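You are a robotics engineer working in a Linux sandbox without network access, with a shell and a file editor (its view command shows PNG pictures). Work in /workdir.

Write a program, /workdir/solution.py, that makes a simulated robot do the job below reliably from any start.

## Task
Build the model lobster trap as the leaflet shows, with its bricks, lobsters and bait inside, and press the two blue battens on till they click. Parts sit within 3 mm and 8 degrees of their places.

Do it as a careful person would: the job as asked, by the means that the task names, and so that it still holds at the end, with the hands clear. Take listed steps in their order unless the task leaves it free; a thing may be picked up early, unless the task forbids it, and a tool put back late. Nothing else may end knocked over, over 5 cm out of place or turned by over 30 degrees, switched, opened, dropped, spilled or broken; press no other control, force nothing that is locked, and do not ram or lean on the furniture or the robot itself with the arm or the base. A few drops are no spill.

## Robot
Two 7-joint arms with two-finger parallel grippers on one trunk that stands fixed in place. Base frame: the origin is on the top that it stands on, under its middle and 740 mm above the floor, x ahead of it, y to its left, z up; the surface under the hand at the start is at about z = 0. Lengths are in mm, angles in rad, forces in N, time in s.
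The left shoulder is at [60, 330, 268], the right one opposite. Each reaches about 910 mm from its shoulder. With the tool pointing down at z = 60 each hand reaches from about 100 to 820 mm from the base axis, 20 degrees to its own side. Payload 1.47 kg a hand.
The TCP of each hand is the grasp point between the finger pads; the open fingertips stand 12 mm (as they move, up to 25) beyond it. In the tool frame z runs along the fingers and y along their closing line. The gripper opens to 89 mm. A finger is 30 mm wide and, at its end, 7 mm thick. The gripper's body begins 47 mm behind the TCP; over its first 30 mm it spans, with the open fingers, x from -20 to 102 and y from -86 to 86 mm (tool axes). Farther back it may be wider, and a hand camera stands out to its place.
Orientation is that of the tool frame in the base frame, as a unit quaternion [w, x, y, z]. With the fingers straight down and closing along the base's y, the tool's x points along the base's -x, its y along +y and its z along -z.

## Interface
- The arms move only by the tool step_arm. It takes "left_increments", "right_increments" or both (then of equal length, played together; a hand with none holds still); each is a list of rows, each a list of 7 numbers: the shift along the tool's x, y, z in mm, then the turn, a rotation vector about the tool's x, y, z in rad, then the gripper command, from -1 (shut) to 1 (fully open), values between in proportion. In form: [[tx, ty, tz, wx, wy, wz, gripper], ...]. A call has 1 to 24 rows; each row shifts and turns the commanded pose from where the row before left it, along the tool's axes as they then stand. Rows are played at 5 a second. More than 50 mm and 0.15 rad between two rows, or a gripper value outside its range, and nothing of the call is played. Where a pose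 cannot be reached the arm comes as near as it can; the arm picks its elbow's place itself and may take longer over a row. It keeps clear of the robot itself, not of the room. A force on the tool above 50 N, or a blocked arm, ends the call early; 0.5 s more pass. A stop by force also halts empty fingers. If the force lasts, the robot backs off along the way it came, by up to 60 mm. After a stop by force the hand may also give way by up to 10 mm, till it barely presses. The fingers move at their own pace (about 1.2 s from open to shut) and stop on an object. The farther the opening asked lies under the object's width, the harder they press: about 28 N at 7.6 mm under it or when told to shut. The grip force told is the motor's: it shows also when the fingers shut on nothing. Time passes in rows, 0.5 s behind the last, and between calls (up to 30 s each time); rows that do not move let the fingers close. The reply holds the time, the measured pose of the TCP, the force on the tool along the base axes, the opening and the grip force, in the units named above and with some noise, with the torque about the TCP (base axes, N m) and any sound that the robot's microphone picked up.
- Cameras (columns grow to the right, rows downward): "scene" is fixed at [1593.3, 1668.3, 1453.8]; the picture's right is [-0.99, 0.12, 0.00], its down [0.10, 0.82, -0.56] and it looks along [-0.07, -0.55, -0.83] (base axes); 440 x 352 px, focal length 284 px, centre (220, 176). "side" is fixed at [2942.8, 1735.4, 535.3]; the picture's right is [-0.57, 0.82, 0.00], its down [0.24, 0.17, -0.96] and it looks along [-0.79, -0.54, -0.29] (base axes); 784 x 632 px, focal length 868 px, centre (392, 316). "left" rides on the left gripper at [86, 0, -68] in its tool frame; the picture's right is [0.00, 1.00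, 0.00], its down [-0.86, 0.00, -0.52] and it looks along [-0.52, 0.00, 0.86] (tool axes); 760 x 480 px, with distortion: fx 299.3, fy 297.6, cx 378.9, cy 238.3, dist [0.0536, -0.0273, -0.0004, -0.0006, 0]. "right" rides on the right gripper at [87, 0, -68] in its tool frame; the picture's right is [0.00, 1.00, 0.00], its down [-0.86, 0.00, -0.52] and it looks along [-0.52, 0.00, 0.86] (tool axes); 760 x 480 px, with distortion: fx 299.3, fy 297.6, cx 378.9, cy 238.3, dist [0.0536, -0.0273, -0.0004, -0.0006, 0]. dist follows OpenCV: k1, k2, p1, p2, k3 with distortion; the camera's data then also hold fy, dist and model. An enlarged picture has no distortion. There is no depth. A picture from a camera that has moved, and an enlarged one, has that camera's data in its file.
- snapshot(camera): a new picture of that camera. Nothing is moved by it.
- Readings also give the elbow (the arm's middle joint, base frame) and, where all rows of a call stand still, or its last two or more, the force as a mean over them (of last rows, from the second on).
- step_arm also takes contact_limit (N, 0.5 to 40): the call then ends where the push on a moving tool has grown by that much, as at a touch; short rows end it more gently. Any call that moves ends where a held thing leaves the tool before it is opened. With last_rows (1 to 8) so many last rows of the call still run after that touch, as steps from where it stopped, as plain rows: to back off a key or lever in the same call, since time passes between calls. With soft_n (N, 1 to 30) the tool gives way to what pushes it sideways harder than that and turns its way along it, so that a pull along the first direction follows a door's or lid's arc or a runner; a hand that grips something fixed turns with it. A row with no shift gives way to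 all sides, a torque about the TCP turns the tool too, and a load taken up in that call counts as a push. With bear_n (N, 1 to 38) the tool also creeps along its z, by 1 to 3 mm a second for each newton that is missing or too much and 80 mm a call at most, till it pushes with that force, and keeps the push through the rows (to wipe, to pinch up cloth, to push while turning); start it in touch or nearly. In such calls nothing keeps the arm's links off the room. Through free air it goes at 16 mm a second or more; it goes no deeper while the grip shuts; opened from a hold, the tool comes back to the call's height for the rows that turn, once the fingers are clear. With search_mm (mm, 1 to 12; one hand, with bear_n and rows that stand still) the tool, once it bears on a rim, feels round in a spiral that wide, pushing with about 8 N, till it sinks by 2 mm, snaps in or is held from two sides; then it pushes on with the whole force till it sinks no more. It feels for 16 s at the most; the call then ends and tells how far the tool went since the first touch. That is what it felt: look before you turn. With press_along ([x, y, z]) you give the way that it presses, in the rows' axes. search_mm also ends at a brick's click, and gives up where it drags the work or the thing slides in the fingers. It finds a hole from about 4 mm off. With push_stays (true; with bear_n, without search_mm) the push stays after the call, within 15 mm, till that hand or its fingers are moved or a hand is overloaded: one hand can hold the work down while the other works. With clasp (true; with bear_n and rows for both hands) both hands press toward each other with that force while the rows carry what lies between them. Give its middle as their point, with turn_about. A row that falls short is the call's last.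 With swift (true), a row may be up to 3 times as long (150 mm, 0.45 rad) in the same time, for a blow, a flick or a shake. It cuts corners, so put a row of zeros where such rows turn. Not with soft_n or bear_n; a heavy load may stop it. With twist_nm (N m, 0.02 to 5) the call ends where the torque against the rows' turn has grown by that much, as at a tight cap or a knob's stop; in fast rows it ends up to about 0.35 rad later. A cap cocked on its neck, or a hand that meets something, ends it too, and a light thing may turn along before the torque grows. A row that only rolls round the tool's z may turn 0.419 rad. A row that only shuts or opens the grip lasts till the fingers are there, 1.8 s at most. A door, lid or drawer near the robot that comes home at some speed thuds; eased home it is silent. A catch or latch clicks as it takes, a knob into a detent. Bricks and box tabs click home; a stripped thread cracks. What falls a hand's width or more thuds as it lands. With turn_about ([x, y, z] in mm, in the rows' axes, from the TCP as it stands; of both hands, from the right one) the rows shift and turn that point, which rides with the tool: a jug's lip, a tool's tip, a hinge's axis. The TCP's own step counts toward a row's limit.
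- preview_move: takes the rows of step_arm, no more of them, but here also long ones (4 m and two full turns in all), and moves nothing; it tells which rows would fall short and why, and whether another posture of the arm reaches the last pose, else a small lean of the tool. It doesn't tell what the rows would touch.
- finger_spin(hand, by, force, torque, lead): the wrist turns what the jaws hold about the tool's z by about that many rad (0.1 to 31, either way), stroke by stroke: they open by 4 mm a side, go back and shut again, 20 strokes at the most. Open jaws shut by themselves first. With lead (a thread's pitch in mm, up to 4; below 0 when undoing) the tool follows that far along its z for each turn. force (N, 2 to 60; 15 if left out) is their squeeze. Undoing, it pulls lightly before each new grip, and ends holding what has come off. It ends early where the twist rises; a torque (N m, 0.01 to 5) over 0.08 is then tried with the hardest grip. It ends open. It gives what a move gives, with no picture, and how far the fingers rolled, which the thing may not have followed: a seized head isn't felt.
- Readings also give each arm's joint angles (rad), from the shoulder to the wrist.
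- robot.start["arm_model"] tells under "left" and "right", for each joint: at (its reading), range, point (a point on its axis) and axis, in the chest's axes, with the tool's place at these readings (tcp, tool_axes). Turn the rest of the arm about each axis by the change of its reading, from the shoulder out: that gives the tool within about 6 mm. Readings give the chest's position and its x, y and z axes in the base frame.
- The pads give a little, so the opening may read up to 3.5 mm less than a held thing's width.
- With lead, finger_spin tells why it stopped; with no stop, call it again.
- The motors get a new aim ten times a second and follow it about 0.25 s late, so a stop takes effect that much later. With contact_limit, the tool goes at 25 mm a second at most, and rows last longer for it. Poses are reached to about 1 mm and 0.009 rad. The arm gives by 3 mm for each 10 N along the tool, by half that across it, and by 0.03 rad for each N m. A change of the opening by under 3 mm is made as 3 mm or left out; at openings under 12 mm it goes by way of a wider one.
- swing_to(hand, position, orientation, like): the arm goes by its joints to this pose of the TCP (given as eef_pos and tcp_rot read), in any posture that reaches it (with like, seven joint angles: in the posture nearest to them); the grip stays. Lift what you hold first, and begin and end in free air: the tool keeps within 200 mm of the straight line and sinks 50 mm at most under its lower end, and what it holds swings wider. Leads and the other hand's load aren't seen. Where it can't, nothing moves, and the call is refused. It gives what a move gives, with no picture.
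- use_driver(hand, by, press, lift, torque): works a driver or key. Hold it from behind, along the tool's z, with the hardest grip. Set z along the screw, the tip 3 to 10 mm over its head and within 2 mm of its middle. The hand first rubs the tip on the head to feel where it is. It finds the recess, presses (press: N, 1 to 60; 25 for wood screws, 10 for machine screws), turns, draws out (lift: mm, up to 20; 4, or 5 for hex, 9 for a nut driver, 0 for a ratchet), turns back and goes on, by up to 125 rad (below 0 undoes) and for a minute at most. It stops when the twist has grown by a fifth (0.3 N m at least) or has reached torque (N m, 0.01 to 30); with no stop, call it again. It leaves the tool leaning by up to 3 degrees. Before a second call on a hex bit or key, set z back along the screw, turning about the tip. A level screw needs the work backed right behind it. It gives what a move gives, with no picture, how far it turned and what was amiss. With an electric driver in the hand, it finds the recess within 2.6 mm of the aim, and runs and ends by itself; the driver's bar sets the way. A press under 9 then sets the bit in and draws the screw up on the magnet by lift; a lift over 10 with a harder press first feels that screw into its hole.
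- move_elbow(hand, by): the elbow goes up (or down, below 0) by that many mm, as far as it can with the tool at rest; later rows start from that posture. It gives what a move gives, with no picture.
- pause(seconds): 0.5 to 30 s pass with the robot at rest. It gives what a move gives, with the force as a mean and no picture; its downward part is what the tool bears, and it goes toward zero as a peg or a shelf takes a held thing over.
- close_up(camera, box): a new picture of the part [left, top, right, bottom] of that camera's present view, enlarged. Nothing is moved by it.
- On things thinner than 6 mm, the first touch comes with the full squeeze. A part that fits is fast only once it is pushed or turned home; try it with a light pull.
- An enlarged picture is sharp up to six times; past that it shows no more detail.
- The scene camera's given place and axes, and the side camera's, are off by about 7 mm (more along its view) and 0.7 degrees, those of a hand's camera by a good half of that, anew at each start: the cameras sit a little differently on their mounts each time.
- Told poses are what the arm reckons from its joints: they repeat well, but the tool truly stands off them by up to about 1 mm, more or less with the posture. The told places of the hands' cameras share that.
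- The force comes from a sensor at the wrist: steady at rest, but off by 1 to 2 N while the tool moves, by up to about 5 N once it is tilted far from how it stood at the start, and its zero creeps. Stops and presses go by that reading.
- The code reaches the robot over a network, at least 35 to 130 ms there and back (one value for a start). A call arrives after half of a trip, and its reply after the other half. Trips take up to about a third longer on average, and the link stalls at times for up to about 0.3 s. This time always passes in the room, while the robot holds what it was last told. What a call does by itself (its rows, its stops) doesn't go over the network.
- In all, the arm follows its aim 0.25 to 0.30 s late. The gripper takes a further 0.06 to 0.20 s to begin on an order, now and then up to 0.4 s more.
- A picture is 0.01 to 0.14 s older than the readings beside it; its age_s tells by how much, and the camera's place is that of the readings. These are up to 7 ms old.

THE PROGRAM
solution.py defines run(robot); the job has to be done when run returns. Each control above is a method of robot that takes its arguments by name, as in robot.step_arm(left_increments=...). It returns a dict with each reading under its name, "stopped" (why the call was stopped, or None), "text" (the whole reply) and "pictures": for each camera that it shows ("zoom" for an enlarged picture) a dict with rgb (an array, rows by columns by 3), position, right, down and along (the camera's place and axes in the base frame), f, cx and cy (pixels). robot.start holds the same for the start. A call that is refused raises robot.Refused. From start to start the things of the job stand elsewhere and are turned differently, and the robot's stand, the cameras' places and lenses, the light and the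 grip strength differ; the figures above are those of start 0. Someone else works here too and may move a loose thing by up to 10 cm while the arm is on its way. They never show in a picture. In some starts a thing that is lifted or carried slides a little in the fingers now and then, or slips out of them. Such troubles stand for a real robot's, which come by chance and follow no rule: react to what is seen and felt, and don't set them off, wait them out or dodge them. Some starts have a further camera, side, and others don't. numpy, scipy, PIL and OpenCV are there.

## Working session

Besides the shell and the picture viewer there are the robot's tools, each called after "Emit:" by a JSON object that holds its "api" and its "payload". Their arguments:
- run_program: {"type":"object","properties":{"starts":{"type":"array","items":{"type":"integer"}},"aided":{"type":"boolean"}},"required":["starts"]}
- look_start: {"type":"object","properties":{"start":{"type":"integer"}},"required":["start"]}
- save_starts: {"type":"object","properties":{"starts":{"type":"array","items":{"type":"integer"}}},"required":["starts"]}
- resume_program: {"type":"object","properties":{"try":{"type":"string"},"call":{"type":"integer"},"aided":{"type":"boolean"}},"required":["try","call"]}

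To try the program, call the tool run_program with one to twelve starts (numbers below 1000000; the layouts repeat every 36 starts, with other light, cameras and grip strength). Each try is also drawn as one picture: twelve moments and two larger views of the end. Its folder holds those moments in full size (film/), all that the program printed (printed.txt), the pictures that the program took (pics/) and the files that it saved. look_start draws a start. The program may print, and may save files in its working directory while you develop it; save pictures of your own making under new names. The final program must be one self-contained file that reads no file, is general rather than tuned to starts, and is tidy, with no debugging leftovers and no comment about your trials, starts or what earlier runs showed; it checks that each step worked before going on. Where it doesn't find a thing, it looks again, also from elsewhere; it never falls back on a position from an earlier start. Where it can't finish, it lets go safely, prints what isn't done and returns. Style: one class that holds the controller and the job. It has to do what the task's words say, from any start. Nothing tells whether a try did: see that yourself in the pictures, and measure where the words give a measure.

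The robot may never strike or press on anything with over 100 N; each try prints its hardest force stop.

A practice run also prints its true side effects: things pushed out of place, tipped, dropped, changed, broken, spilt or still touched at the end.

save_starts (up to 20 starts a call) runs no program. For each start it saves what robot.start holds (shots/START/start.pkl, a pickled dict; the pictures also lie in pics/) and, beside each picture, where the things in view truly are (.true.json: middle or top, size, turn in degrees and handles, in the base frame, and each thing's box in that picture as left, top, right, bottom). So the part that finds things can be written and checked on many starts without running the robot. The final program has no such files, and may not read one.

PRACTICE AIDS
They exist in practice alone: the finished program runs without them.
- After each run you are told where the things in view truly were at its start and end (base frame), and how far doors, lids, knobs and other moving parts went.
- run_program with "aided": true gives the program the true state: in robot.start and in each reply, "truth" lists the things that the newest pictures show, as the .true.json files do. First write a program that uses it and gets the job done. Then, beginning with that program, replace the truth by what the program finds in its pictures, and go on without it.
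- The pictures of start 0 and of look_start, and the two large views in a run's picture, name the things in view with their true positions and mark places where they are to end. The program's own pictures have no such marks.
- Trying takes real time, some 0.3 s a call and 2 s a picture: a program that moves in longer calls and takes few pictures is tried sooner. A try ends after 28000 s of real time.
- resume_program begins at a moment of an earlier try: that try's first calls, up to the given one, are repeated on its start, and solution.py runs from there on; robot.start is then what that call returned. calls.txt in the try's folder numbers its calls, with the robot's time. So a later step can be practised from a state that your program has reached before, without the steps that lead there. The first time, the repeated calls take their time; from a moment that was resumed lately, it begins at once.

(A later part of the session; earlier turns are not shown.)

```bash
cd /workdir && cat src/f_job.py
```

```text
# ---------------------------------------------------------------- the controller and the job

DOWN = np.diag([-1.0, 1.0, -1.0])
REACH = np.array([(60, -760), (920, -760), (920, 760), (60, 760)], np.float32)
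CRUISE = 140
SWING_LEVEL = 330
MOST_SWIVEL, MOST_SAG = 1.3, 130
MEETING = np.array([480.0, 0, 200])
SEEN, SURE = 0.7, 0.85
NEARLY_HOME = 4
ATTEMPTS = 10
TRUNK = shape([lathe(0, 0, [(60, 0), (60, 900)], 8)] + [lathe(60, 330 * s, [(65, 0), (65, 300)], 8) for s in SIDES])
FIXTURES = {"leaflet": 1, "tray": 2}
STOCK = {**FIXTURES, **{name: len(KINDS[name].seats) for name in PARTS}}


class Setback(Exception):
    """Something did not go as planned."""


class NoWay(Setback):
    """An arm can't get to a pose."""


class DeadEnd(Exception):
    """The job can't be finished."""


def other(hand):
    return "left" if hand == "right" else "right"


def middle_of(thing):
    return apply(thing.pose, thing.sort.shape.middle)


def corners_of(thing, margin=0):
    """The corners of a thing's bounding box, widened by a margin."""
    corners = thing.sort.shape.corners
    return apply(thing.pose, box(*zip(corners.min(0) - margin, corners.max(0) + margin), spacing=1e3).corners)


def seated(sort, where, seat):
    """Whether a part sits in a seat; a batten stands a little proud till it is pressed."""
    return pose_gap(sort, where, seat) < (4 if sort.name == "batten" else 3)


def levelled(where):
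    """The nearest pose that stands level on the table."""
    return pose(where[:3, 3] * (1, 1, 0), yaw=np.arctan2(where[1, 0], where[0, 0]))


class TrapBuilder:
    """Builds the model lobster trap: one hand carries each part while the camera of the other one watches."""

    def __init__(self, robot):
        start = robot.start
        chest = pose(start["chest position"], upright(np.transpose(start["chest axes"])))
        self.robot = robot
        self.readings = dict(start)
        self.arm = {hand: arm_of(start["arm_model"][hand], chest) for hand in HANDS}
        self.lens = {hand: start["pictures"][hand] for hand in HANDS}
        self.mount = {hand: np.zeros(6) for hand in HANDS}
        self.cast = {hand: np.zeros(2) for hand in HANDS}
        self.aim = {hand: self.tool(hand) for hand in HANDS}
        self.opening = dict.fromkeys(HANDS, OPEN)
        self.things = []
        self.floor = None
        self.assembly = KINDS["floor"].shape
        self.table = REACH
        self.bare_table = None
        self.load = None
        self.focus = MEETING
        self.shunned = []
        self.clicked = False

    # ------------------------------------------------------------ readings and what is known

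    def call(self, control, **arguments):
        """Uses one of the robot's controls, listens for a click, and notices a part that has left the fingers."""
        try:
            reply = getattr(self.robot, control)(**arguments)
        except self.robot.Refused as refusal:
            raise NoWay(f"{control} was refused: {refusal}") from refusal
        self.readings.update(reply)
        heard = " ".join(line for line in reply["text"].splitlines() if line.startswith("heard"))
        self.clicked = self.clicked or "snap" in heard or "click" in heard
        load = self.load
        if load and self.readings[load.hand + "_finger_gap"] < load.gap / 2:
            self.load, self.focus = None, self.tool(load.hand)[:3, 3]
            self.forget([load.thing])
            raise Setback(f"the {load.thing.sort.name} slipped out of the fingers")
        return reply

    def tool(self, hand):
        w, x, y, z = self.readings[hand + "_tcp_rot"]
        return pose(self.readings[hand + "_eef_pos"], Rotation.from_quat([x, y, z, w]).as_matrix())

    def joints(self, hand):
        return np.array(self.readings[hand + "_joint angles"], float)

    def gap(self, hand):
        return int(np.clip(round(self.readings[hand + "_finger_gap"]), 0, OPEN))

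    def carries(self, hand):
        return self.load is not None and self.load.hand == hand

    def bodies(self, *skipped):
        """Shapes and poses of the things that stand somewhere, but for the skipped ones."""
        skipped += (self.load.thing,) if self.load else ()
        return [(thing.sort.shape, thing.pose) for thing in self.things if all(thing is not s for s in skipped)]

    def screens(self, point, *skipped):
        """The bodies that may hide something near a point."""
        return [(form, where, 0) for form, where in self.bodies(*skipped)
                if np.linalg.norm(apply(where, form.middle) - point) < form.radius + 220]

    def loose(self, name=None):
        return [thing for thing in self.things
                if thing.seat is None and thing is not self.floor and name in (None, thing.sort.name)]

    def built(self):
        """The wooden parts of the trap as far as it stands."""
        return [self.floor] + [thing for thing in self.things if thing.seat is not None and thing.sort.shape.colours == WOOD]

    def note(self, sort, where, stray=False):
        self.things.append(Record(sort=sort, pose=where, seat=None, stray=stray))
        return self.things[-1]

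    def forget(self, things):
        self.things = [thing for thing in self.things if all(thing is not lost for lost in things)]

    def move_floor(self, where):
        self.floor.pose = levelled(where)
        for thing in self.things:
            if thing.seat is not None:
                thing.pose = self.floor.pose @ thing.seat

    # ------------------------------------------------------------ moving the arms

    def send(self, hand, rows, **options):
        """Plays twists as rows and tells whether all of them ran."""
        grip = 2 * self.opening[hand] / OPEN - 1
        rows, stopped = [[*map(float, row), grip] for row in rows], None
        for first in range(0, len(rows), 24):
            stopped = stopped or self.call("step_arm", **{hand + "_increments": rows[first:first + 24]}, **options)["stopped"]
        if stopped:
            self.aim[hand] = self.tool(hand)
        return not stopped

    def play(self, hand, path, **options):
        start, self.aim[hand] = self.aim[hand], path[-1]
        return self.send(hand, [twist_between(a, b) for a, b in zip([start] + path, path)], **options)

    def feel_to(self, hand, target, step=5.0, force=8):
        """Moves slowly from where the tool truly is to a pose, and tells whether nothing was touched on the way."""
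        self.aim[hand] = self.tool(hand)
        return self.play(hand, glide(self.aim[hand], target, step), contact_limit=force)

    def set_fingers(self, hand, opening):
        self.opening[hand] = opening
        self.send(hand, np.zeros((1, 6)))

    def outline(self, hand):
        """Points on the hand and on what it carries, in the tool's axes."""
        points = [thinned(part, 250) for part in hand_points(self.gap(hand), self.gap(hand))]
        if self.carries(hand):
            form = self.load.thing.sort.shape
            points.append(apply(self.load.pose, np.vstack([form.corners, thinned(form.edges[:, :3], 150)])))
        return np.vstack(points)

    def lifted(self, hand, tool, level=CRUISE):
        """A tool pose, raised till all of the hand and its load is above a level."""
        return shifted(tool, Z * max(0, level - apply(tool, self.outline(hand))[:, 2].min()))

    def balls(self, hand, joints):
        """Balls that cover an arm with its hand and load, for rows of joint angles."""
        own = HAND_BALLS
        if self.carries(hand):
            corners = corners_of(Record(sort=self.load.thing.sort, pose=self.load.pose))
            own = np.vstack([own, np.c_[corners, np.full(len(corners), 20)]])
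        arm = self.arm[hand]
        return np.concatenate([link_balls(arm, joints), moved_balls(arm_state(arm, joints)[0], own)], 1)

    def tall(self):
        """Balls along the upper edges of the leaflet, which stands as high as the shoulders."""
        points = np.vstack([apply(sheet.pose, sheet.sort.shape.edges[::5, :3]) for sheet in self.loose("leaflet")] + [Z * 1e4])
        return np.pad(points[points[:, 2] > 170], ((0, 0), (0, 1)))

    def surroundings(self):
        """Height maps that keep the hands, and the arms' links, off everything that stands round them."""
        bodies = self.bodies()
        return relief(bodies + [(TRUNK, pose())], (400, 0), 900, 10, 18), relief(bodies, (400, 0), 900, 15, 62)

    def margins(self, hand, tools, joints, grounds, others):
        """For poses of an arm: how far (mm) it stays above the things, off the other arm's balls and off the leaflet."""
        points, balls = self.outline(hand), self.balls(hand, joints)
        links = balls[:, 6:19, :3] - Z * balls[:, 6:19, 3:]
        above = headroom(grounds[0], np.array([apply(tool, points) for tool in tools]))
        above = np.minimum(above, headroom(grounds[1], links) + 15)
        return above, ball_gap(balls, others), link_gap(self.arm[hand], joints, self.tall())

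    def route(self, hand, target, spacing, berth):
        """A path to a pose above the things that the arm can follow freely, or None.
        It keeps a spacing from the other arm, and ends a berth away from the leaflet."""
        arm, start, grounds = self.arm[hand], self.aim[hand], self.surroundings()
        others = self.balls(other(hand), self.joints(other(hand))[None])[0]
        _, (spaced,), (offset,) = self.margins(hand, [start], self.joints(hand)[None], grounds, others)
        least = min(0.1, leeway(arm, self.joints(hand)) - 0.01)
        for level, winding in product((CRUISE, 210, 310), (0, 1, -1)):
            up, over = self.lifted(hand, start, level), self.lifted(hand, target, level)
            rise, across = glide(start, up, 25) + [up], glide(up, over, 42, winding) + [over]
            path = rise + across + glide(over, target, 25) + [target]
            joints = follow(arm, self.joints(hand), path)
            if joints is None or leeway(arm, joints).min() < least or abs(joints[-1, 2]) > MOST_SWIVEL:
                continue
            clear, apart, off = self.margins(hand, path, joints, grounds, others)
            if clear[len(rise):].min() > 12 and apart.min() > min(spacing, spaced - 2) and off[-1] > berth \
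                    and off.min() > min(5, offset - 1, berth) and sag(arm, joints[-1]) < MOST_SAG:
                return path
        return None

    def swing(self, hand, target, swivel=0.0):
        """Goes to a pose by the joints, into a new posture. The arm is drawn in while it passes close by the leaflet."""
        arm, joints, stops = self.arm[hand], self.joints(hand), [(target, swivel)]
        if link_gap(arm, np.linspace(joints, postures(arm, target[None], swivel)[0][0], 12)[1:-1], self.tall()).min() < 18:
            stops[:0] = (drawn_in(arm, self.aim[hand], 430), joints[2]), (drawn_in(arm, target, 430), swivel)
        for tool, roll in stops:
            x, y, z, w = Rotation.from_matrix(tool[:3, :3]).as_quat().tolist()
            reply = self.call("swing_to", hand=hand, position=tool[:3, 3].tolist(), orientation=[w, x, y, z],
                              like=postures(arm, tool[None], roll)[0][0].tolist())
            self.aim[hand] = self.tool(hand) if reply["stopped"] else tool
            if reply["stopped"]:
                raise Setback(reply["stopped"])

    def rise(self, hand, level=CRUISE):
        """Lifts the hand straight up, slowly at first, to a level and clear of what stands round it."""
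        level = max(level, relief(self.bodies(), self.aim[hand][:3, 3], 45, 5, 5).heights.max() + 15)
        top = self.lifted(hand, self.aim[hand], level)
        heights = np.cumsum(np.minimum(3 * 1.3 ** np.arange(30), 25))
        path = [shifted(self.aim[hand], Z * z) for z in heights[heights < top[2, 3] - self.aim[hand][2, 3]]]
        if not self.play(hand, path + [top, top]):
            raise Setback("the hand was stopped while it rose")
        self.aim[hand] = self.tool(hand)

    def retreat(self, hand):
        """Draws an empty hand away from what lies between its fingers."""
        if abs(self.aim[hand][2, 1]) > 0.1:
            self.feel_to(hand, backed(self.aim[hand], 100))
        self.rise(hand)

    def raise_elbow(self, hand):
        """Brings the elbow back on top, unless that takes the arm close to the leaflet."""
        arm, joints = self.arm[hand], self.joints(hand)
        way = np.linspace(joints, postures(arm, self.aim[hand][None])[0][0], 4)
        gaps, low = link_gap(arm, way, self.tall()), sag(arm, joints)
        if (2 if gaps[0] < 45 else 6) < low < MOST_SAG and gaps[1:].min() > min(gaps[0], 20) and abs(joints[2]) < MOST_SWIVEL:
            self.call("move_elbow", hand=hand, by=float(low + 10))

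    def travel(self, hand, target, make_way=True):
        """Goes to a pose above the things. If need be the other arm makes way, and this one swings into a new posture."""
        (joints,), _, (gap,) = clear_postures(self.arm[hand], target[None], self.tall())
        spacing, berth = 20, np.clip(gap - 4, -2, 10)
        path = self.route(hand, target, spacing, berth)
        if path is None and make_way and not self.carries(other(hand)):
            crowded = np.linalg.norm((target[:3, 3] - self.arm[other(hand)].points[0])[:2]) < 290
            self.park(other(hand), False, crowded)
            spacing = 0 if crowded else spacing
            path = self.route(hand, target, spacing, berth)
        if path is None:
            self.rise(hand, SWING_LEVEL)
            self.swing(hand, drawn_in(self.arm[hand], self.lifted(hand, target, SWING_LEVEL), 570), joints[2])
            path = self.route(hand, target, spacing, max(berth - 6, -2))
        if path is None or not self.play(hand, path) or np.linalg.norm((self.tool(hand) - target)[:3, 3]) > 15:
            self.aim[hand] = self.tool(hand)
            raise NoWay("there is no free way for the arm")
        self.raise_elbow(hand)

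    @contextmanager
    def trying(self, tool):
        """Shuns a tool pose from now on if what is done there fails."""
        try:
            yield
        except Setback:
            self.shunned.append(tool)
            raise

    def park(self, hand, make_way=True, far=False):
        """Takes a hand out of the way; far, the whole arm leans aside and leaves room round its shoulder."""
        place = np.multiply((-20, 790, 490) if far else (380, 520, 380), (1, HANDS[hand], 1))
        options = np.array([pose(place, DOWN, yaw) for yaw in np.arange(12) * np.pi / 6])
        joints, room = postures(self.arm[hand], options)
        target = options[np.argmin(np.abs(joints[:, 6] - self.joints(hand)[6]) + 100 * (room < 0.3))]
        if far:
            self.rise(hand, SWING_LEVEL)
            self.swing(hand, target)
        else:
            self.travel(hand, target, make_way)

    # ------------------------------------------------------------ looking

    def look(self, hand, points=None):
        """A view from a hand's camera, enlarged to hold the points."""
        lens = self.lens[hand]
< truncated lines 307-631 >
...g.pose, 1.5, 1.5, 0.01, 0.01, form.middle)
            fit = fit_pose(form, thing.pose, [self.look(second.hand, corners_of(thing, 25))], [], sigma)
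            thing.pose = fit.pose if grade(fit) > SEEN else thing.pose

        with self.trying(second.tool):
            self.travel(first.hand, first.goal @ invert(load.pose))
            self.opening[second.hand] = second.opening
            self.travel(second.hand, backed(second.tool, 120))
            thing.pose = self.tool(first.hand) @ load.pose
            if not self.fit_load([self.look(each, corners_of(thing, 25)) for each in HANDS]):
                raise Setback(f"the {thing.sort.name} isn't to be seen in the hand")
            thing.pose, second.flip = self.tool(first.hand) @ load.pose, invert(first.goal) @ second.tool @ invert(second.hold)
            self.seize(thing, second, check)
        self.load.origin = self.free_spots(thing, second.goal[:3, :3], self.table_room(thing), [second.hand])[0][0]
        self.set_fingers(first.hand, slack_opening(first.width))
        self.retreat(first.hand)

    def fetch(self, sort, seat):
        """Gets a part of a sort into a hand, held so that it can go into the seat."""
        for _ in range(4):
            self.search(sort.name)
            thing, plans, final = self.choose(sort, self.floor.pose @ seat)
            self.pick(thing, plans[0], final and len(plans) == 1)
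            if len(plans) == 2:
                self.hand_over(*plans)
            if final:
                self.load.seat = invert(self.floor.pose) @ plans[-1].goal
                return
            self.set_down(plans[0].goal)
            self.review(self.focus, sort.shape.radius + 90)
        raise Setback(f"the {sort.name} doesn't come to lie so that it can be fitted")

    # ------------------------------------------------------------ setting a part down

    def faces(self, hand, point):
        """Whether a hand's camera has a point well in view."""
        x, y, z = apply(invert(self.aim[hand] @ CAMERA), point)
        return abs(x) < 0.4 * z and -0.3 * z < y < 0.22 * z and z < 600 and self.gap(hand) > 80

    def watch(self, hand, sort, goal, hold):
        """Puts a hand's camera where it tells most about a part that the other hand holds over its goal.
        Tells whether there is such a place."""
        worker, point, tool = other(hand), apply(goal, sort.shape.middle), goal @ hold
        stops = [shifted(tool, Z * z) for z in (0, 60, 130)]
        if not self.load:
            raised = shifted(self.aim[worker], Z * 70)
            stops += list(thinned(np.array([raised] + glide(raised, stops[-1], 100)), 6))
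        joints = np.vstack([clear_postures(self.arm[worker], np.array(stops), self.tall())[0], self.joints(worker)])
        others = self.balls(worker, joints).reshape(-1, 4)
        tools, joints, room = self.viewpoints(hand, point, (330, 390, 470, 560), (35, 50), others)
        efforts = np.abs(joints - self.joints(hand)).max(1) / 25 + np.maximum(0, 0.5 - room)
        if self.faces(hand, point) and ball_gap(self.balls(hand, self.joints(hand)[None]), others)[0] > 30:
            tools, efforts = np.concatenate([tools, self.aim[hand][None]]), np.r_[efforts, -0.15]
        if not len(tools):
            return False
        efforts += sum(np.linalg.norm((tools - failed)[:, :3, 3], axis=1) < 100 for failed in self.shunned)
        part, tool = (shifted(each, Z * (sort.entry + 8)) for each in (goal, tool))
        screens = [(hand_shape(self.gap(worker)), tool, 1.5), (CAMERA_SHAPE, tool, 3)] + self.screens(point)
        known = np.linalg.inv(held_doubt(sort, tool, invert(hold), 3, 2))
        known = known.T @ known + insight(sort.shape, part, (tool @ CAMERA)[:3, 3], screens)
        levers = np.array([np.c_[np.eye(3), np.cross(np.eye(3), corner).T][:2] for corner in thinned(sort.shape.corners, 12)])
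        doubts = [np.trace(levers @ np.linalg.inv(known + insight(sort.shape, part, eye, screens)) @ levers.transpose(0, 2, 1),
                           axis1=1, axis2=2).mean() for eye in (tools @ CAMERA)[:, :3, 3]]
        best = np.argmin(0.5 * np.log(doubts) + efforts)
        if best < len(joints):
            self.opening[hand] = OPEN
            with self.trying(tools[best]):
                self.travel(hand, tools[best], False)
        return True

    def fit_trap(self, views, shift, start):
        others = self.screens(start[:3, 3], *self.built())
        if self.load:
            others.append((self.load.thing.sort.shape, self.tool(self.load.hand) @ self.load.pose, 2))
        sigma = doubt(start, shift, min(shift, 1), shift / 200, min(shift, 1) / 300, self.assembly.middle)
        return fit_pose(self.assembly, start, views, others, sigma)

    def fit_load(self, views):
        """Measures how the part sits between the fingers, and tells whether the views show it."""
        load, tool = self.load, self.tool(self.load.hand)
        sort, screens, best = load.thing.sort, self.screens(tool[:3, 3]), None
        for slide, aside in ((0.7, 0.9), (4, 1.2), (12, 8)):
            if best is None or slide < 10 or grade(best) < SURE:
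                fit = fit_pose(sort.shape, tool @ load.pose, views, screens, held_doubt(sort, tool, load.pose, slide, aside))
                best = fit if best is None or grade(fit) > grade(best) + 0.04 else best
        if grade(best) > SEEN:
            load.pose = invert(tool) @ best.pose
        return grade(best) > SEEN

    def link_views(self, views):
        """Fits the trap in the views of both hands. Gives the move that takes the second view to agree with the first."""
        second = self.fit_trap(views[1:], 4, self.floor.pose)
        first = self.fit_trap(views[:1], 2, second.pose)
        if min(first.share, second.share) < 0.3:
            raise Setback("the trap isn't where it was")
        link = first.pose @ invert(second.pose)
        views[1].pose = link @ views[1].pose
        self.move_floor(first.pose)
        return link, first.pose

    def release(self):
        load, self.load = self.load, None
        load.thing.pose = self.tool(load.hand) @ load.pose
        self.focus = middle_of(load.thing)
        self.set_fingers(load.hand, slack_opening(load.width))
        self.retreat(load.hand)

    def set_down(self, goal):
        """Lowers the carried part onto a place till it touches, and lets it go."""
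        hand, tool = self.load.hand, goal @ invert(self.load.pose)
        self.travel(hand, self.lifted(hand, tool))
        if self.feel_to(hand, shifted(tool, Z * 14)):
            self.feel_to(hand, shifted(tool, -Z * 1.5), 2.5, 4)
        self.release()

    def put_back(self):
        """Sets the carried part down where it came from or, if the arm can't get there, on a free spot."""
        load = self.load
        spots = self.free_spots(load.thing, load.origin[:3, :3], self.table_room(load.thing), [load.hand])
        for where in [load.origin] + [where for where, _ in spots]:
            with suppress(NoWay):
                return self.set_down(where)
        raise NoWay(f"there is no place to put the {load.thing.sort.name} down")

    def insert(self):
        """Lowers the carried part into its seat, steering by both cameras, and lets it go."""
        load, self.focus = self.load, middle_of(self.floor)
        hand, thing, sort, seat = load.hand, load.thing, load.thing.sort, load.seat
        load.tries += 1
        self.travel(hand, self.lifted(hand, self.floor.pose @ seat @ invert(load.pose)))
        if not self.watch(other(hand), sort, self.floor.pose @ seat, invert(load.pose)):
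            raise Setback("there is no place to watch from")
        thing.pose = self.tool(hand) @ load.pose
        views = [self.look(each, np.vstack([corners_of(thing, 15), corners_of(self.floor, 15)])) for each in (hand, other(hand))]
        link, trap = self.link_views(views)
        if not self.fit_load(views):
            raise Setback(f"the {sort.name} isn't to be seen in the hand")
        for attempt in range(3):
            if not self.feel_to(hand, shifted(trap @ seat @ invert(load.pose), Z * (sort.entry + 8))):
                raise Setback(f"something is in the way of the {sort.name}")
            thing.pose = self.tool(hand) @ load.pose
            points = np.vstack([corners_of(thing, 30), corners_of(Record(sort=sort, pose=trap @ seat), 50)])
            views = [self.look(each, points) for each in (hand, other(hand))]
            views[1].pose = link @ views[1].pose
            fit = self.fit_trap(views, 1.5, trap)
            if fit.share < 0.3 or not self.fit_load(views):
                raise Setback(f"the {sort.name} or the trap has moved")
            trap = fit.pose
            self.move_floor(trap)
            if self.lower(trap @ seat @ invert(load.pose), attempt > 0 and load.tries == 1):
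                return self.release()
        self.shunned.append(self.aim[other(hand)])
        raise Setback(f"the {sort.name} doesn't go into its seat")

    def lower(self, goal, feel_round):
        """Brings the tool down to a pose and tells whether the carried part has gone home; if not, it is eased off."""
        hand, sort = self.load.hand, self.load.thing.sort

        def short():
            return self.tool(hand)[2, 3] - goal[2, 3]

        self.feel_to(hand, shifted(goal, Z * (sort.entry + 2.5)), 2.5)
        self.feel_to(hand, shifted(goal, -Z * 1.5), 2.5, 6)
        if feel_round and short() > NEARLY_HOME:
            self.send(hand, np.zeros((4, 6)), bear_n=8, search_mm=3, press_along=(-goal[2, :3]).tolist())
            self.aim[hand] = self.tool(hand)
        if (3.5 if sort.name == "batten" else 1.5) < short() < sort.entry - 2:
            self.feel_to(hand, shifted(goal, -Z * 14), 1.5, 12)
        if short() < NEARLY_HOME:
            return True
        self.play(hand, glide(self.aim[hand], shifted(self.aim[hand], Z * 5), 2.5))
        return False

    def confirm(self, hand, thing, seat):
        """Checks with both cameras that a part sits in its seat."""
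        sort = thing.sort
        thing.pose = self.floor.pose @ seat
        views = [self.look(each, corners_of(thing, 70)) for each in (hand, other(hand))]
        start = self.link_views(views)[1] @ seat
        fit = fit_pose(sort.shape, start, views, self.screens(middle_of(thing), thing),
                       doubt(start, 2, 2.5, 2 / sort.shape.radius, 3 / sort.shape.radius, sort.shape.middle))
        thing.pose = fit.pose
        if grade(fit) < SEEN or not seated(sort, fit.pose, start):
            raise Setback(f"the {sort.name} doesn't sit in its seat")

    def press(self, batten):
        """Presses on a batten with the shut fingertips, ever harder, till it clicks."""
        self.focus, along = middle_of(batten), batten.pose[:3, 0] * (1, 1, 0)
        tools = np.array([pose(self.focus + Z * (5 + tip_depth(0)), DOWN, np.arctan2(along[1], along[0]) + half)
                          for half in (0, np.pi)])
        costs = {(hand, k): cost + np.linalg.norm((self.aim[hand] - tools[k]) / (1, 1, 1, 100))
                 for hand in HANDS for k, cost in enumerate(reach_costs(self.arm[hand], tools, self.tall()))}
        hand, k = min(costs, key=costs.get)
        self.set_fingers(hand, 0)
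        for offset in (0, -36, 36):
            tool = shifted(tools[k], along * offset)
            self.travel(hand, self.lifted(hand, shifted(tool, Z * 16)))
            self.feel_to(hand, shifted(tool, Z * 5))
            self.feel_to(hand, shifted(tool, -Z * 14), 2, 6)
            for _ in range(12):
                if not self.clicked and np.linalg.norm(self.readings[hand + "_ft_force"]) < 41:
                    self.play(hand, [shifted(self.aim[hand], -Z * 3)] * 2)
            self.play(hand, glide(self.aim[hand], shifted(self.tool(hand), Z * 10), 5))
            self.rise(hand)
            if self.clicked:
                return
        raise Setback("the batten doesn't click")

    # ------------------------------------------------------------ the job

    def fit_in(self, sort, seat):
        """One attempt to get a part of a sort into a seat."""
        present = [thing for thing in self.loose(sort.name)
                   if not self.load and seated(sort, thing.pose, self.floor.pose @ seat)]
        if not present:
            if not self.load:
                self.fetch(sort, seat)
            hand, present = self.load.hand, [self.load.thing]
            self.insert()
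            if not (sort.name == "batten" and self.clicked):
                self.confirm(hand, present[0], seat)
        if sort.name == "batten" and not self.clicked:
            self.press(present[0])
        present[0].seat, present[0].pose = seat, self.floor.pose @ seat
        if sort.shape.colours == WOOD:
            self.assembly = joined([(each.sort.shape, invert(self.floor.pose) @ each.pose) for each in self.built()])

    def clear_hands(self, keep):
        """Brings both hands up; a carried part goes back over the place it came from, and down there unless it is kept."""
        for hand in sorted(HANDS, key=self.carries):
            self.aim[hand] = self.tool(hand)
            self.rise(hand) if self.carries(hand) else self.retreat(hand)
        if self.load and keep:
            with suppress(NoWay):
                self.travel(self.load.hand, self.lifted(self.load.hand, self.load.origin @ invert(self.load.pose)))
        elif self.load:
            trouble = self.focus
            self.put_back()
            self.review(self.focus)
            self.focus = trouble

    def recover(self):
        self.clear_hands(self.load is not None and self.load.seat is not None and self.load.tries < 3)
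        if self.bare_table is not None:
            self.review(self.focus)

    def persist(self, action, *arguments):
        """Tries an action again and again, with a fresh look after each setback."""
        trouble = None
        for _ in range(ATTEMPTS):
            try:
                if trouble:
                    self.recover()
                return action(*arguments)
            except Setback as setback:
                trouble = setback
        raise DeadEnd(str(trouble))

    def stand_back(self):
        self.clear_hands(False)
        for hand in HANDS:
            self.opening[hand] = OPEN
            self.park(hand)

    def build(self):
        tasks = [(KINDS[name], seat) for name in PARTS for seat in KINDS[name].seats]
        try:
            self.persist(self.survey)
            while tasks:
                self.clicked, self.shunned = False, []
                self.persist(self.fit_in, *tasks[0])
                del tasks[0]
        except DeadEnd as reason:
            print(f"Stopped because {reason}. Not fitted: {', '.join(sort.name for sort, _ in tasks)}.")
        try:
            self.persist(self.stand_back)
        except DeadEnd as reason:
            print(f"The hands couldn't be parked because {reason}.")


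def run(robot):
    TrapBuilder(robot).build()
```

```bash
cd /workdir && sed -n 303,635p src/f_job.py
```

```text
    def look(self, hand, points=None):
        """A view from a hand's camera, enlarged to hold the points."""
        lens = self.lens[hand]
        size = np.array(lens["rgb"].shape[1::-1])
        low, high = np.zeros(2), size
        if points is not None:
            local = apply(invert(self.tool(hand) @ CAMERA), points)
            pixels = np.clip(local[:, :2] / np.maximum(local[:, 2:], 1) * lens["f"] + (lens["cx"], lens["cy"]), 0, size)
            half = size / 2 * np.clip(((np.ptp(pixels, axis=0) + 30) / size).max(), 0.2, 1)
            centre = np.clip((pixels.min(0) + pixels.max(0)) / 2, half, size - half)
            low, high = centre - half, centre + half
        box_ = [int(round(value)) for value in (*low, *high)]
        picture = self.call("close_up", camera=hand, box=box_)["pictures"]["zoom"]
        blockers = [(hand_shape(self.gap(each)), self.tool(each), 1.5) for each in HANDS]
        view = view_of(picture, blockers + [(CAMERA_SHAPE, self.tool(other(hand)), 3)])
        view.hand, view.pose, view.cast = hand, twisted(view.told, self.mount[hand]), self.cast[hand]
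        return view

    def viewpoints(self, hand, point, distances, elevations, others):
        """The poses from which a hand's camera can look at a point, with the arm's joint angles and leeway there."""
        tools = np.array([looking(point, distance, heading, np.radians(elevation), 0.1) for distance in distances
                          for elevation in elevations for heading in np.arange(18) * np.pi / 9])
        joints, room = postures(self.arm[hand], tools)
        clear, apart, off = self.margins(hand, tools, joints, self.surroundings(), others)
        good = (room > 0.25) & (clear > 25) & (apart > 35) & (off > 15)
        return tools[good], joints[good], room[good]

    def inspect(self, point, radius, count=3, hands=None):
        """Views of a spot from several sides, taken by the hand that gets round it best."""
        others = self.balls(self.load.hand, self.joints(self.load.hand)[None])[0] if self.load else np.zeros((1, 4))
        for farther, elevation in ((1, 62), (1.3, 50), (1.6, 72)):
            options = {hand: self.viewpoints(hand, point, [farther * max(280, 1.8 * radius)], [elevation], others)
                       for hand in hands or HANDS if not self.carries(hand)}
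            hand = max(options, key=lambda each: len(options[each][0]) + np.tanh(HANDS[each] * point[1] / 200) * 4)
            tools, joints, _ = options[hand]
            if len(tools) > 2:
                break
        order = np.argsort(joints[:, 6] * (1 if self.joints(hand)[6] < 0 else -1))
        self.opening[hand], views = OPEN, []
        for k in sorted({int((n + 0.5) * len(order) / count) for n in range(count)}) if len(order) else ():
            with suppress(NoWay):
                self.travel(hand, tools[order[k]])
                views.append(self.look(hand, point + circle(radius, 12)))
        return views

    def overview(self):
        """Views of the whole table from high above."""
        views = []
        for hand in HANDS:
            self.opening[hand] = OPEN
            self.rise(hand, 360)
        tours = {hand: [looking(np.array([500, side * 270, 0]), 520, np.radians(-side * heading), np.radians(70), 0.1)
                        for heading in (35, 120, 210, 300)] for hand, side in HANDS.items()}
        for hand in sorted(HANDS, key=lambda each: -HANDS[each] * self.aim[each][1, 3]):
            self.swing(hand, tours[hand][0])
        for hand in HANDS:
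            for tool in tours[hand]:
                self.travel(hand, tool)
                views.append(self.look(hand))
            self.cast[hand][:] = colour_cast(views[-len(tours[hand]):])
            self.park(hand)
        return views

    def calibrate(self, views):
        """Learns from views of the floor how the two cameras sit on their mounts."""
        form, where, sights = self.assembly, self.floor.pose, []
        for view in views:
            others = self.screens(where[:3, 3], *self.built())
            fit = fit_pose(form, where, [view], others, doubt(where, 6, 0.5, 0.012, 0.002))
            fit = fit_pose(form, fit.pose, [view], others, doubt(where, 1.5, 2, 0.004, 0.006))
            if fit.count > 200 and fit.share > 0.4:
                fit.pose = view.told @ invert(view.pose) @ fit.pose
                sights.append((view.hand, view.told, fit))
        if len({hand for hand, _, _ in sights}) < 2:
            raise Setback("the cameras don't both show the trap's floor")
        self.mount, where = mount_errors(sights, where)
        self.move_floor(where)
        for view in views:
            view.pose = twisted(view.told, self.mount[view.hand])

    def inset(self, point):
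        """How far a point lies inside the table's outline."""
        return cv2.pointPolygonTest(np.float32(self.table), (float(point[0]), float(point[1])), True)

    def in_trap(self, point):
        return (np.abs(apply(invert(self.floor.pose), point)) < np.abs(self.assembly.corners).max(0))[:2].all()

    def area_round(self, point, radius):
        """The part of the table round a point."""
        disc = np.float32((point + circle(radius, 12))[:, :2])
        size, outline = cv2.intersectConvexConvex(disc, np.float32(self.table))
        return outline.reshape(-1, 2) if size > radius ** 2 / 2 else disc

    def find_floor(self, views, area, least=0.3):
        """Looks for the trap in an area and tells whether it is there."""
        fits = locate(kind("floor", self.assembly, usual=[pose()]), 1, views, area, [])
        if not fits or fits[0].share < least:
            return False
        self.floor = self.floor or self.note(KINDS["floor"], fits[0].pose)
        self.move_floor(fits[0].pose)
        return True

    def missing(self, name):
        return STOCK[name] - sum(thing.sort.name == name for thing in self.things)

    def gather(self, scenes, names, least=SEEN, fallen=False):
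        """Looks in scenes (views, area) for the things of these names that aren't known yet. Gives the doubtful finds."""
        added, finds = True, []
        while added:
            others, added, finds = [(form, where, 0) for form, where in self.bodies()], False, []
            for sort in map(KINDS.get, names):
                for views, area in [scene for scene in scenes if scene[0] and self.missing(sort.name)]:
                    fits = [fit for fit in locate(sort, self.missing(sort.name), views, area, others)
                            if not self.in_trap(apply(fit.pose, sort.shape.middle))]
                    if fallen and sort.seats and not (fits and grade(fits[0]) > SURE + 0.1):
                        fits += locate_fallen(sort, views, area, others)
                    finds += [(sort, fit) for fit in fits if self.inset(apply(fit.pose, sort.shape.middle)) > 10]
            # an end frame has nearly all the edges of the net frame, so it gets the first claim on a place
            finds.sort(key=lambda find: 0.08 * (find[0].name == "net frame") - grade(find[1]))
            for sort, fit in finds:
                if self.missing(sort.name) and grade(fit) > (SURE if added else least) and \
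                        not overlap(sort.shape, fit.pose, self.bodies()):
                    added = bool(self.note(sort, fit.pose, fallen))
        return [Record(sort=sort, pose=fit.pose) for sort, fit in finds if sort.seats and grade(fit) > 0.55]

    def survey(self):
        """Finds the trap's floor, the trays, the leaflet and the parts."""
        self.forget(self.loose())
        wide = self.overview()
        self.table = table_outline(wide, REACH)
        if not self.find_floor(wide, self.table):
            raise Setback("the trap's floor isn't to be seen")
        self.calibrate(wide)
        self.gather([(wide, self.table)], FIXTURES)
        self.calibrate(wide + [view for hand in HANDS for view in self.inspect(middle_of(self.floor), 160, 2, [hand])])
        self.bare_table = plan_view(wide, REACH, 0, ("table",))[..., 2] > 0.1
        scenes = [(self.inspect(middle_of(tray), 230), self.area_round(middle_of(tray), 340)) for tray in self.loose("tray")]
        self.forget(self.loose("tray"))
        self.gather(scenes, PARTS)
        self.gather(scenes, ("tray",))
        self.gather([(wide, self.table)], ("tray",))

    def review(self, point, radius=200, count=3, least=SURE):
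        """Looks afresh at all that stands round a point, and more closely at a doubtful find."""
        point = np.r_[point[:2], 20]
        views = self.inspect(point, radius, count)
        if not views:
            return
        scenes = [(views, self.area_round(point, radius + 60))]
        if np.linalg.norm((middle_of(self.floor) - point)[:2]) < radius + 50:
            fit = self.fit_trap(views, 3, self.floor.pose)
            if fit.share > 0.5 or not self.find_floor(views, self.area_round(point, radius + 150), max(fit.share + 0.1, 0.4)):
                self.move_floor(fit.pose if fit.share > 0.35 else self.floor.pose)
        near = [thing for thing in self.loose() if np.linalg.norm((middle_of(thing) - point)[:2]) < radius
                and not (self.load and thing is self.load.thing)]
        gone = [thing for thing in near if not (self.refind(thing, views) if thing.stray else self.refit(thing, views, 2))]
        self.forget(gone)
        self.gather(scenes, FIXTURES)
        for thing in gone:
            if thing.sort.name in FIXTURES and self.missing(thing.sort.name):
                self.things.append(thing)
        doubtful = self.gather(scenes, PARTS, least, True)
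        if doubtful and least == SURE:
            self.review(middle_of(doubtful[0]), doubtful[0].sort.shape.radius + 55, 4, (SEEN + SURE) / 2)

    def refit(self, thing, views, shift):
        """Corrects a standing thing's place from views, and tells whether they show it there."""
        fit = fit_pose(thing.sort.shape, thing.pose, views, self.screens(middle_of(thing), thing),
                       standing_doubt(thing.sort, thing.pose, shift, False))
        if grade(fit) > SEEN:
            thing.pose = fit.pose
        return grade(fit) > SEEN

    def refind(self, thing, views):
        """The same for a thing that may have shifted or tipped in any way."""
        form, others = thing.sort.shape, self.screens(middle_of(thing), thing)
        fit = settle(thing.sort, fit_pose(form, thing.pose, views, others, free_doubt(form, thing.pose, 3)), views, others)
        thing.pose = fit.pose
        return grade(fit) > SURE

    def search(self, name):
        """Looks all over the table, from near the last trouble outward, till no part of a name is missing."""
        spots = [np.array([x, y, 0.0]) for x in (270, 560) for y in (-460, -150, 150, 460) if self.inset((x, y)) > -100]
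        for count in (3, 4):
            for spot in sorted(spots, key=lambda each: np.linalg.norm(each - self.focus)):
                if self.missing(name):
                    self.review(spot, count=count)
        if self.missing(name):
            raise DeadEnd(f"a {name} isn't to be found")

    # ------------------------------------------------------------ choosing how to move a part

    def stance(self, thing, where, among=None):
        grounds = grounds_at(self.bodies(thing), apply(where, thing.sort.shape.middle))
        return stance(thing.sort, where, grounds, self.tall(), self.arm, self.shunned, among)

    def table_room(self, thing):
        """For each cell of the table, how far it is from the table's edge and from anything but one thing."""
        rows, columns = self.bare_table.shape
        heights = relief(self.bodies(thing) + [(TRUNK, pose())], REACH.min(0) + 760, 760, CELL, 0).heights[:columns, :rows]
        return cv2.distanceTransform(np.uint8(self.bare_table.T & (heights == 0)), cv2.DIST_L2, 5) * CELL

    def free_spots(self, thing, axes, room, hands):
        """For each hand, the two best poses in its reach in which a part that is turned so would lie on the bare table.
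        Each comes with the room round it."""
        form, spots = thing.sort.shape, []
        points, half = (thinned(form.edges[:, :3], 120) - form.middle) @ axes.T, int(form.radius / CELL) + 1
        footprint = np.zeros((2 * half + 1,) * 2, np.uint8)
        footprint[tuple(np.rint(points[:, :2] / CELL).astype(int).T + half)] = 1
        room = cv2.erode(room, footprint, borderValue=0).ravel()[self.bare_table.T.ravel()]
        places, height = REACH.min(0) + CELL * np.argwhere(self.bare_table.T), -((form.corners - form.middle) @ axes[2]).min()
        for hand in hands:
            merits = np.minimum(room, 70) - 500 * (room < 10)
            merits -= 0.2 * np.abs(np.linalg.norm(places - self.arm[hand].points[0, :2], axis=1) - 430)
            for _ in range(2):
                best = np.argmax(merits)
                spots.append((placed(thing.sort, axes, np.r_[places[best], height]), room[best]))
                merits[np.linalg.norm(places - places[best], axis=1) < 100] = -np.inf
        return spots

    def layings(self, thing, take, turns, drop):
        """Transfers that let a part go a little above the bare table in one of some turns; in batches, the best spots first."""
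        room, hands = self.table_room(thing), sorted(HANDS, key=lambda each: -HANDS[each] * middle_of(thing)[1])
        for spots in zip(*(self.free_spots(thing, axes, room, hands) for axes in turns)):
            stances = [self.stance(thing, shifted(where, Z * drop), take) for where, around in spots if around >= 10]
            yield [plan for each in stances for plan in islice(transfers(thing.sort, take, each, HANDS), 1)]

    def handover(self, thing, take, give):
        """Two transfers that bring a part to its goal by way of the other hand, or None."""
        pairs = []
        for giver, side in HANDS.items():
            for yaw in (0, -0.5, 0.5):
                via = self.stance(thing, placed(thing.sort, turn(Z * yaw) @ turn(X * side * np.pi / 4), MEETING))
                seconds = list(islice(transfers(thing.sort, via, give, [other(giver)]), 0, 150, 3))
                pairs += islice(([first, second] for first in islice(transfers(thing.sort, take, via, [giver]), 0, 200, 4)
                                 for second in seconds if hands_apart(first, second)), 1)
        return min(pairs, key=lambda pair: pair[0].cost + pair[1].cost, default=None)

    def detour(self, thing, take, give):
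        """A transfer that lays a part on a free spot, turned so that it can be brought to its goal from there; or None.
        Failing that, one that lets it tip over there."""
        sort, spins = thing.sort, [turn(Z * k * np.pi / 4) for k in range(8)]
        for drop in (0, 8):
            for firsts in self.layings(thing, take, [spin @ rest[:3, :3] for spin in spins for rest in sort.rests], drop):
                options = [(first.cost + 1.5 * second.cost, first) for first in firsts for second in islice(
                    transfers(sort, self.stance(thing, shifted(first.goal, -Z * drop), give), give, HANDS), 1)]
                if options:
                    return [min(options, key=lambda option: option[0])[1]]
        for tilt in (0.6, 1.25):
            leans = [turn(axis * tilt) @ sort.rests[0][:3, :3] for axis in (X, -X, Y, -Y)[:2 if sort.shape.radius > 60 else 4]]
            for firsts in self.layings(thing, take, [spin @ lean for spin in spins for lean in leans], 9):
                if firsts:
                    return [min(firsts, key=lambda first: first.cost)]
        return None

    def choose(self, sort, goal):
        """The next part of a sort, its transfers, and whether they end at the goal. Stray parts go first."""
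        for stray in (True, False):
            things, options = [thing for thing in self.loose(sort.name) if thing.stray == stray], []
            gives = [self.stance(thing, goal) for thing in things]
            for thing, give in zip(things, gives):
                options += [(thing, plan) for plan in islice(transfers(sort, self.stance(thing, thing.pose, give), give, HANDS), 1)]
            if options:
                thing, plan = min(options, key=lambda option: option[1].cost)
                return thing, [plan], True
            for thing, give in zip(things, gives):
                take = self.stance(thing, thing.pose)
                plans = self.handover(thing, take, give) if sort.shape.radius > 60 else None
                plans = plans or self.detour(thing, take, give)
                if plans:
                    return thing, plans, len(plans) == 2
        self.focus = middle_of(self.loose(sort.name)[0])
        raise Setback(f"the fingers can't get at the {sort.name}")

    # ------------------------------------------------------------ taking a part

    def standoff(self, thing, plan):
        """How far the hand has to be backed from a hold for its fingers to be clear of the part."""
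        way = (backed(plan.tool, 1) - plan.tool)[:3, 3]
        fingers = apply(thing.pose @ plan.flip @ plan.hold, hand_points(plan.opening, plan.opening)[0])
        return max((corners_of(thing) @ way).max() + 10 - (fingers @ way).min(), 15)

    def seize(self, thing, plan, check):
        """Goes down onto the planned hold, with a last check of the part's place on the way, and shuts the fingers."""
        hand, above = plan.hand, self.standoff(thing, plan)

        def approach(distance, step=5.0):
            return self.feel_to(hand, backed(thing.pose @ plan.flip @ plan.hold, distance), step)

        if not approach(above):
            raise Setback(f"something is in the way to the {thing.sort.name}")
        check()
        if not (approach(above - 6) and approach(0, 3.5)):
            raise Setback(f"the fingers don't get round the {thing.sort.name}")
        self.set_fingers(hand, 0)
        gap = self.readings[hand + "_finger_gap"]
        if not max(plan.width - 5, 2) < gap < plan.width + 2.5:
            self.set_fingers(hand, plan.opening)
            raise Setback(f"the fingers didn't get hold of the {thing.sort.name}")
        thing.stray = True
        self.load = Record(hand=hand, thing=thing, pose=invert(plan.hold), gap=gap, width=plan.width, seat=None, tries=0,
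                           origin=self.tool(hand) @ invert(plan.hold))

    def pick(self, thing, plan, watched):
        """Takes a part up. If its goal is to be watched, the other hand goes there first."""
        hand, planned, self.focus = plan.hand, thing.pose, middle_of(thing)

        def check(shift=1.5):
            if not self.refit(thing, [self.look(hand, corners_of(thing, 25))], shift) or \
                    pose_gap(thing.sort, thing.pose, planned) > 8:
                raise Setback(f"the {thing.sort.name} isn't where it was")

        with self.trying(plan.tool):
            self.opening[hand] = plan.opening
            self.travel(hand, self.lifted(hand, backed(plan.tool, self.standoff(thing, plan))))
            if watched:
                with suppress(NoWay):
                    self.watch(other(hand), thing.sort, plan.goal, plan.hold)
            check(3)
            self.seize(thing, plan, check)
        self.rise(hand)

    def hand_over(self, first, second):
        """Passes the carried part to the other hand."""
        load, thing, form = self.load, self.load.thing, self.load.thing.sort.shape

        def check():
            sigma = doubt(thing.pose, 1.5, 1.5, 0.01, 0.01, form.middle)
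            fit = fit_pose(form, thing.pose, [self.look(second.hand, corners_of(thing, 25))], [], sigma)
            thing.pose = fit.pose if grade(fit) > SEEN else thing.pose

        with self.trying(second.tool):
```

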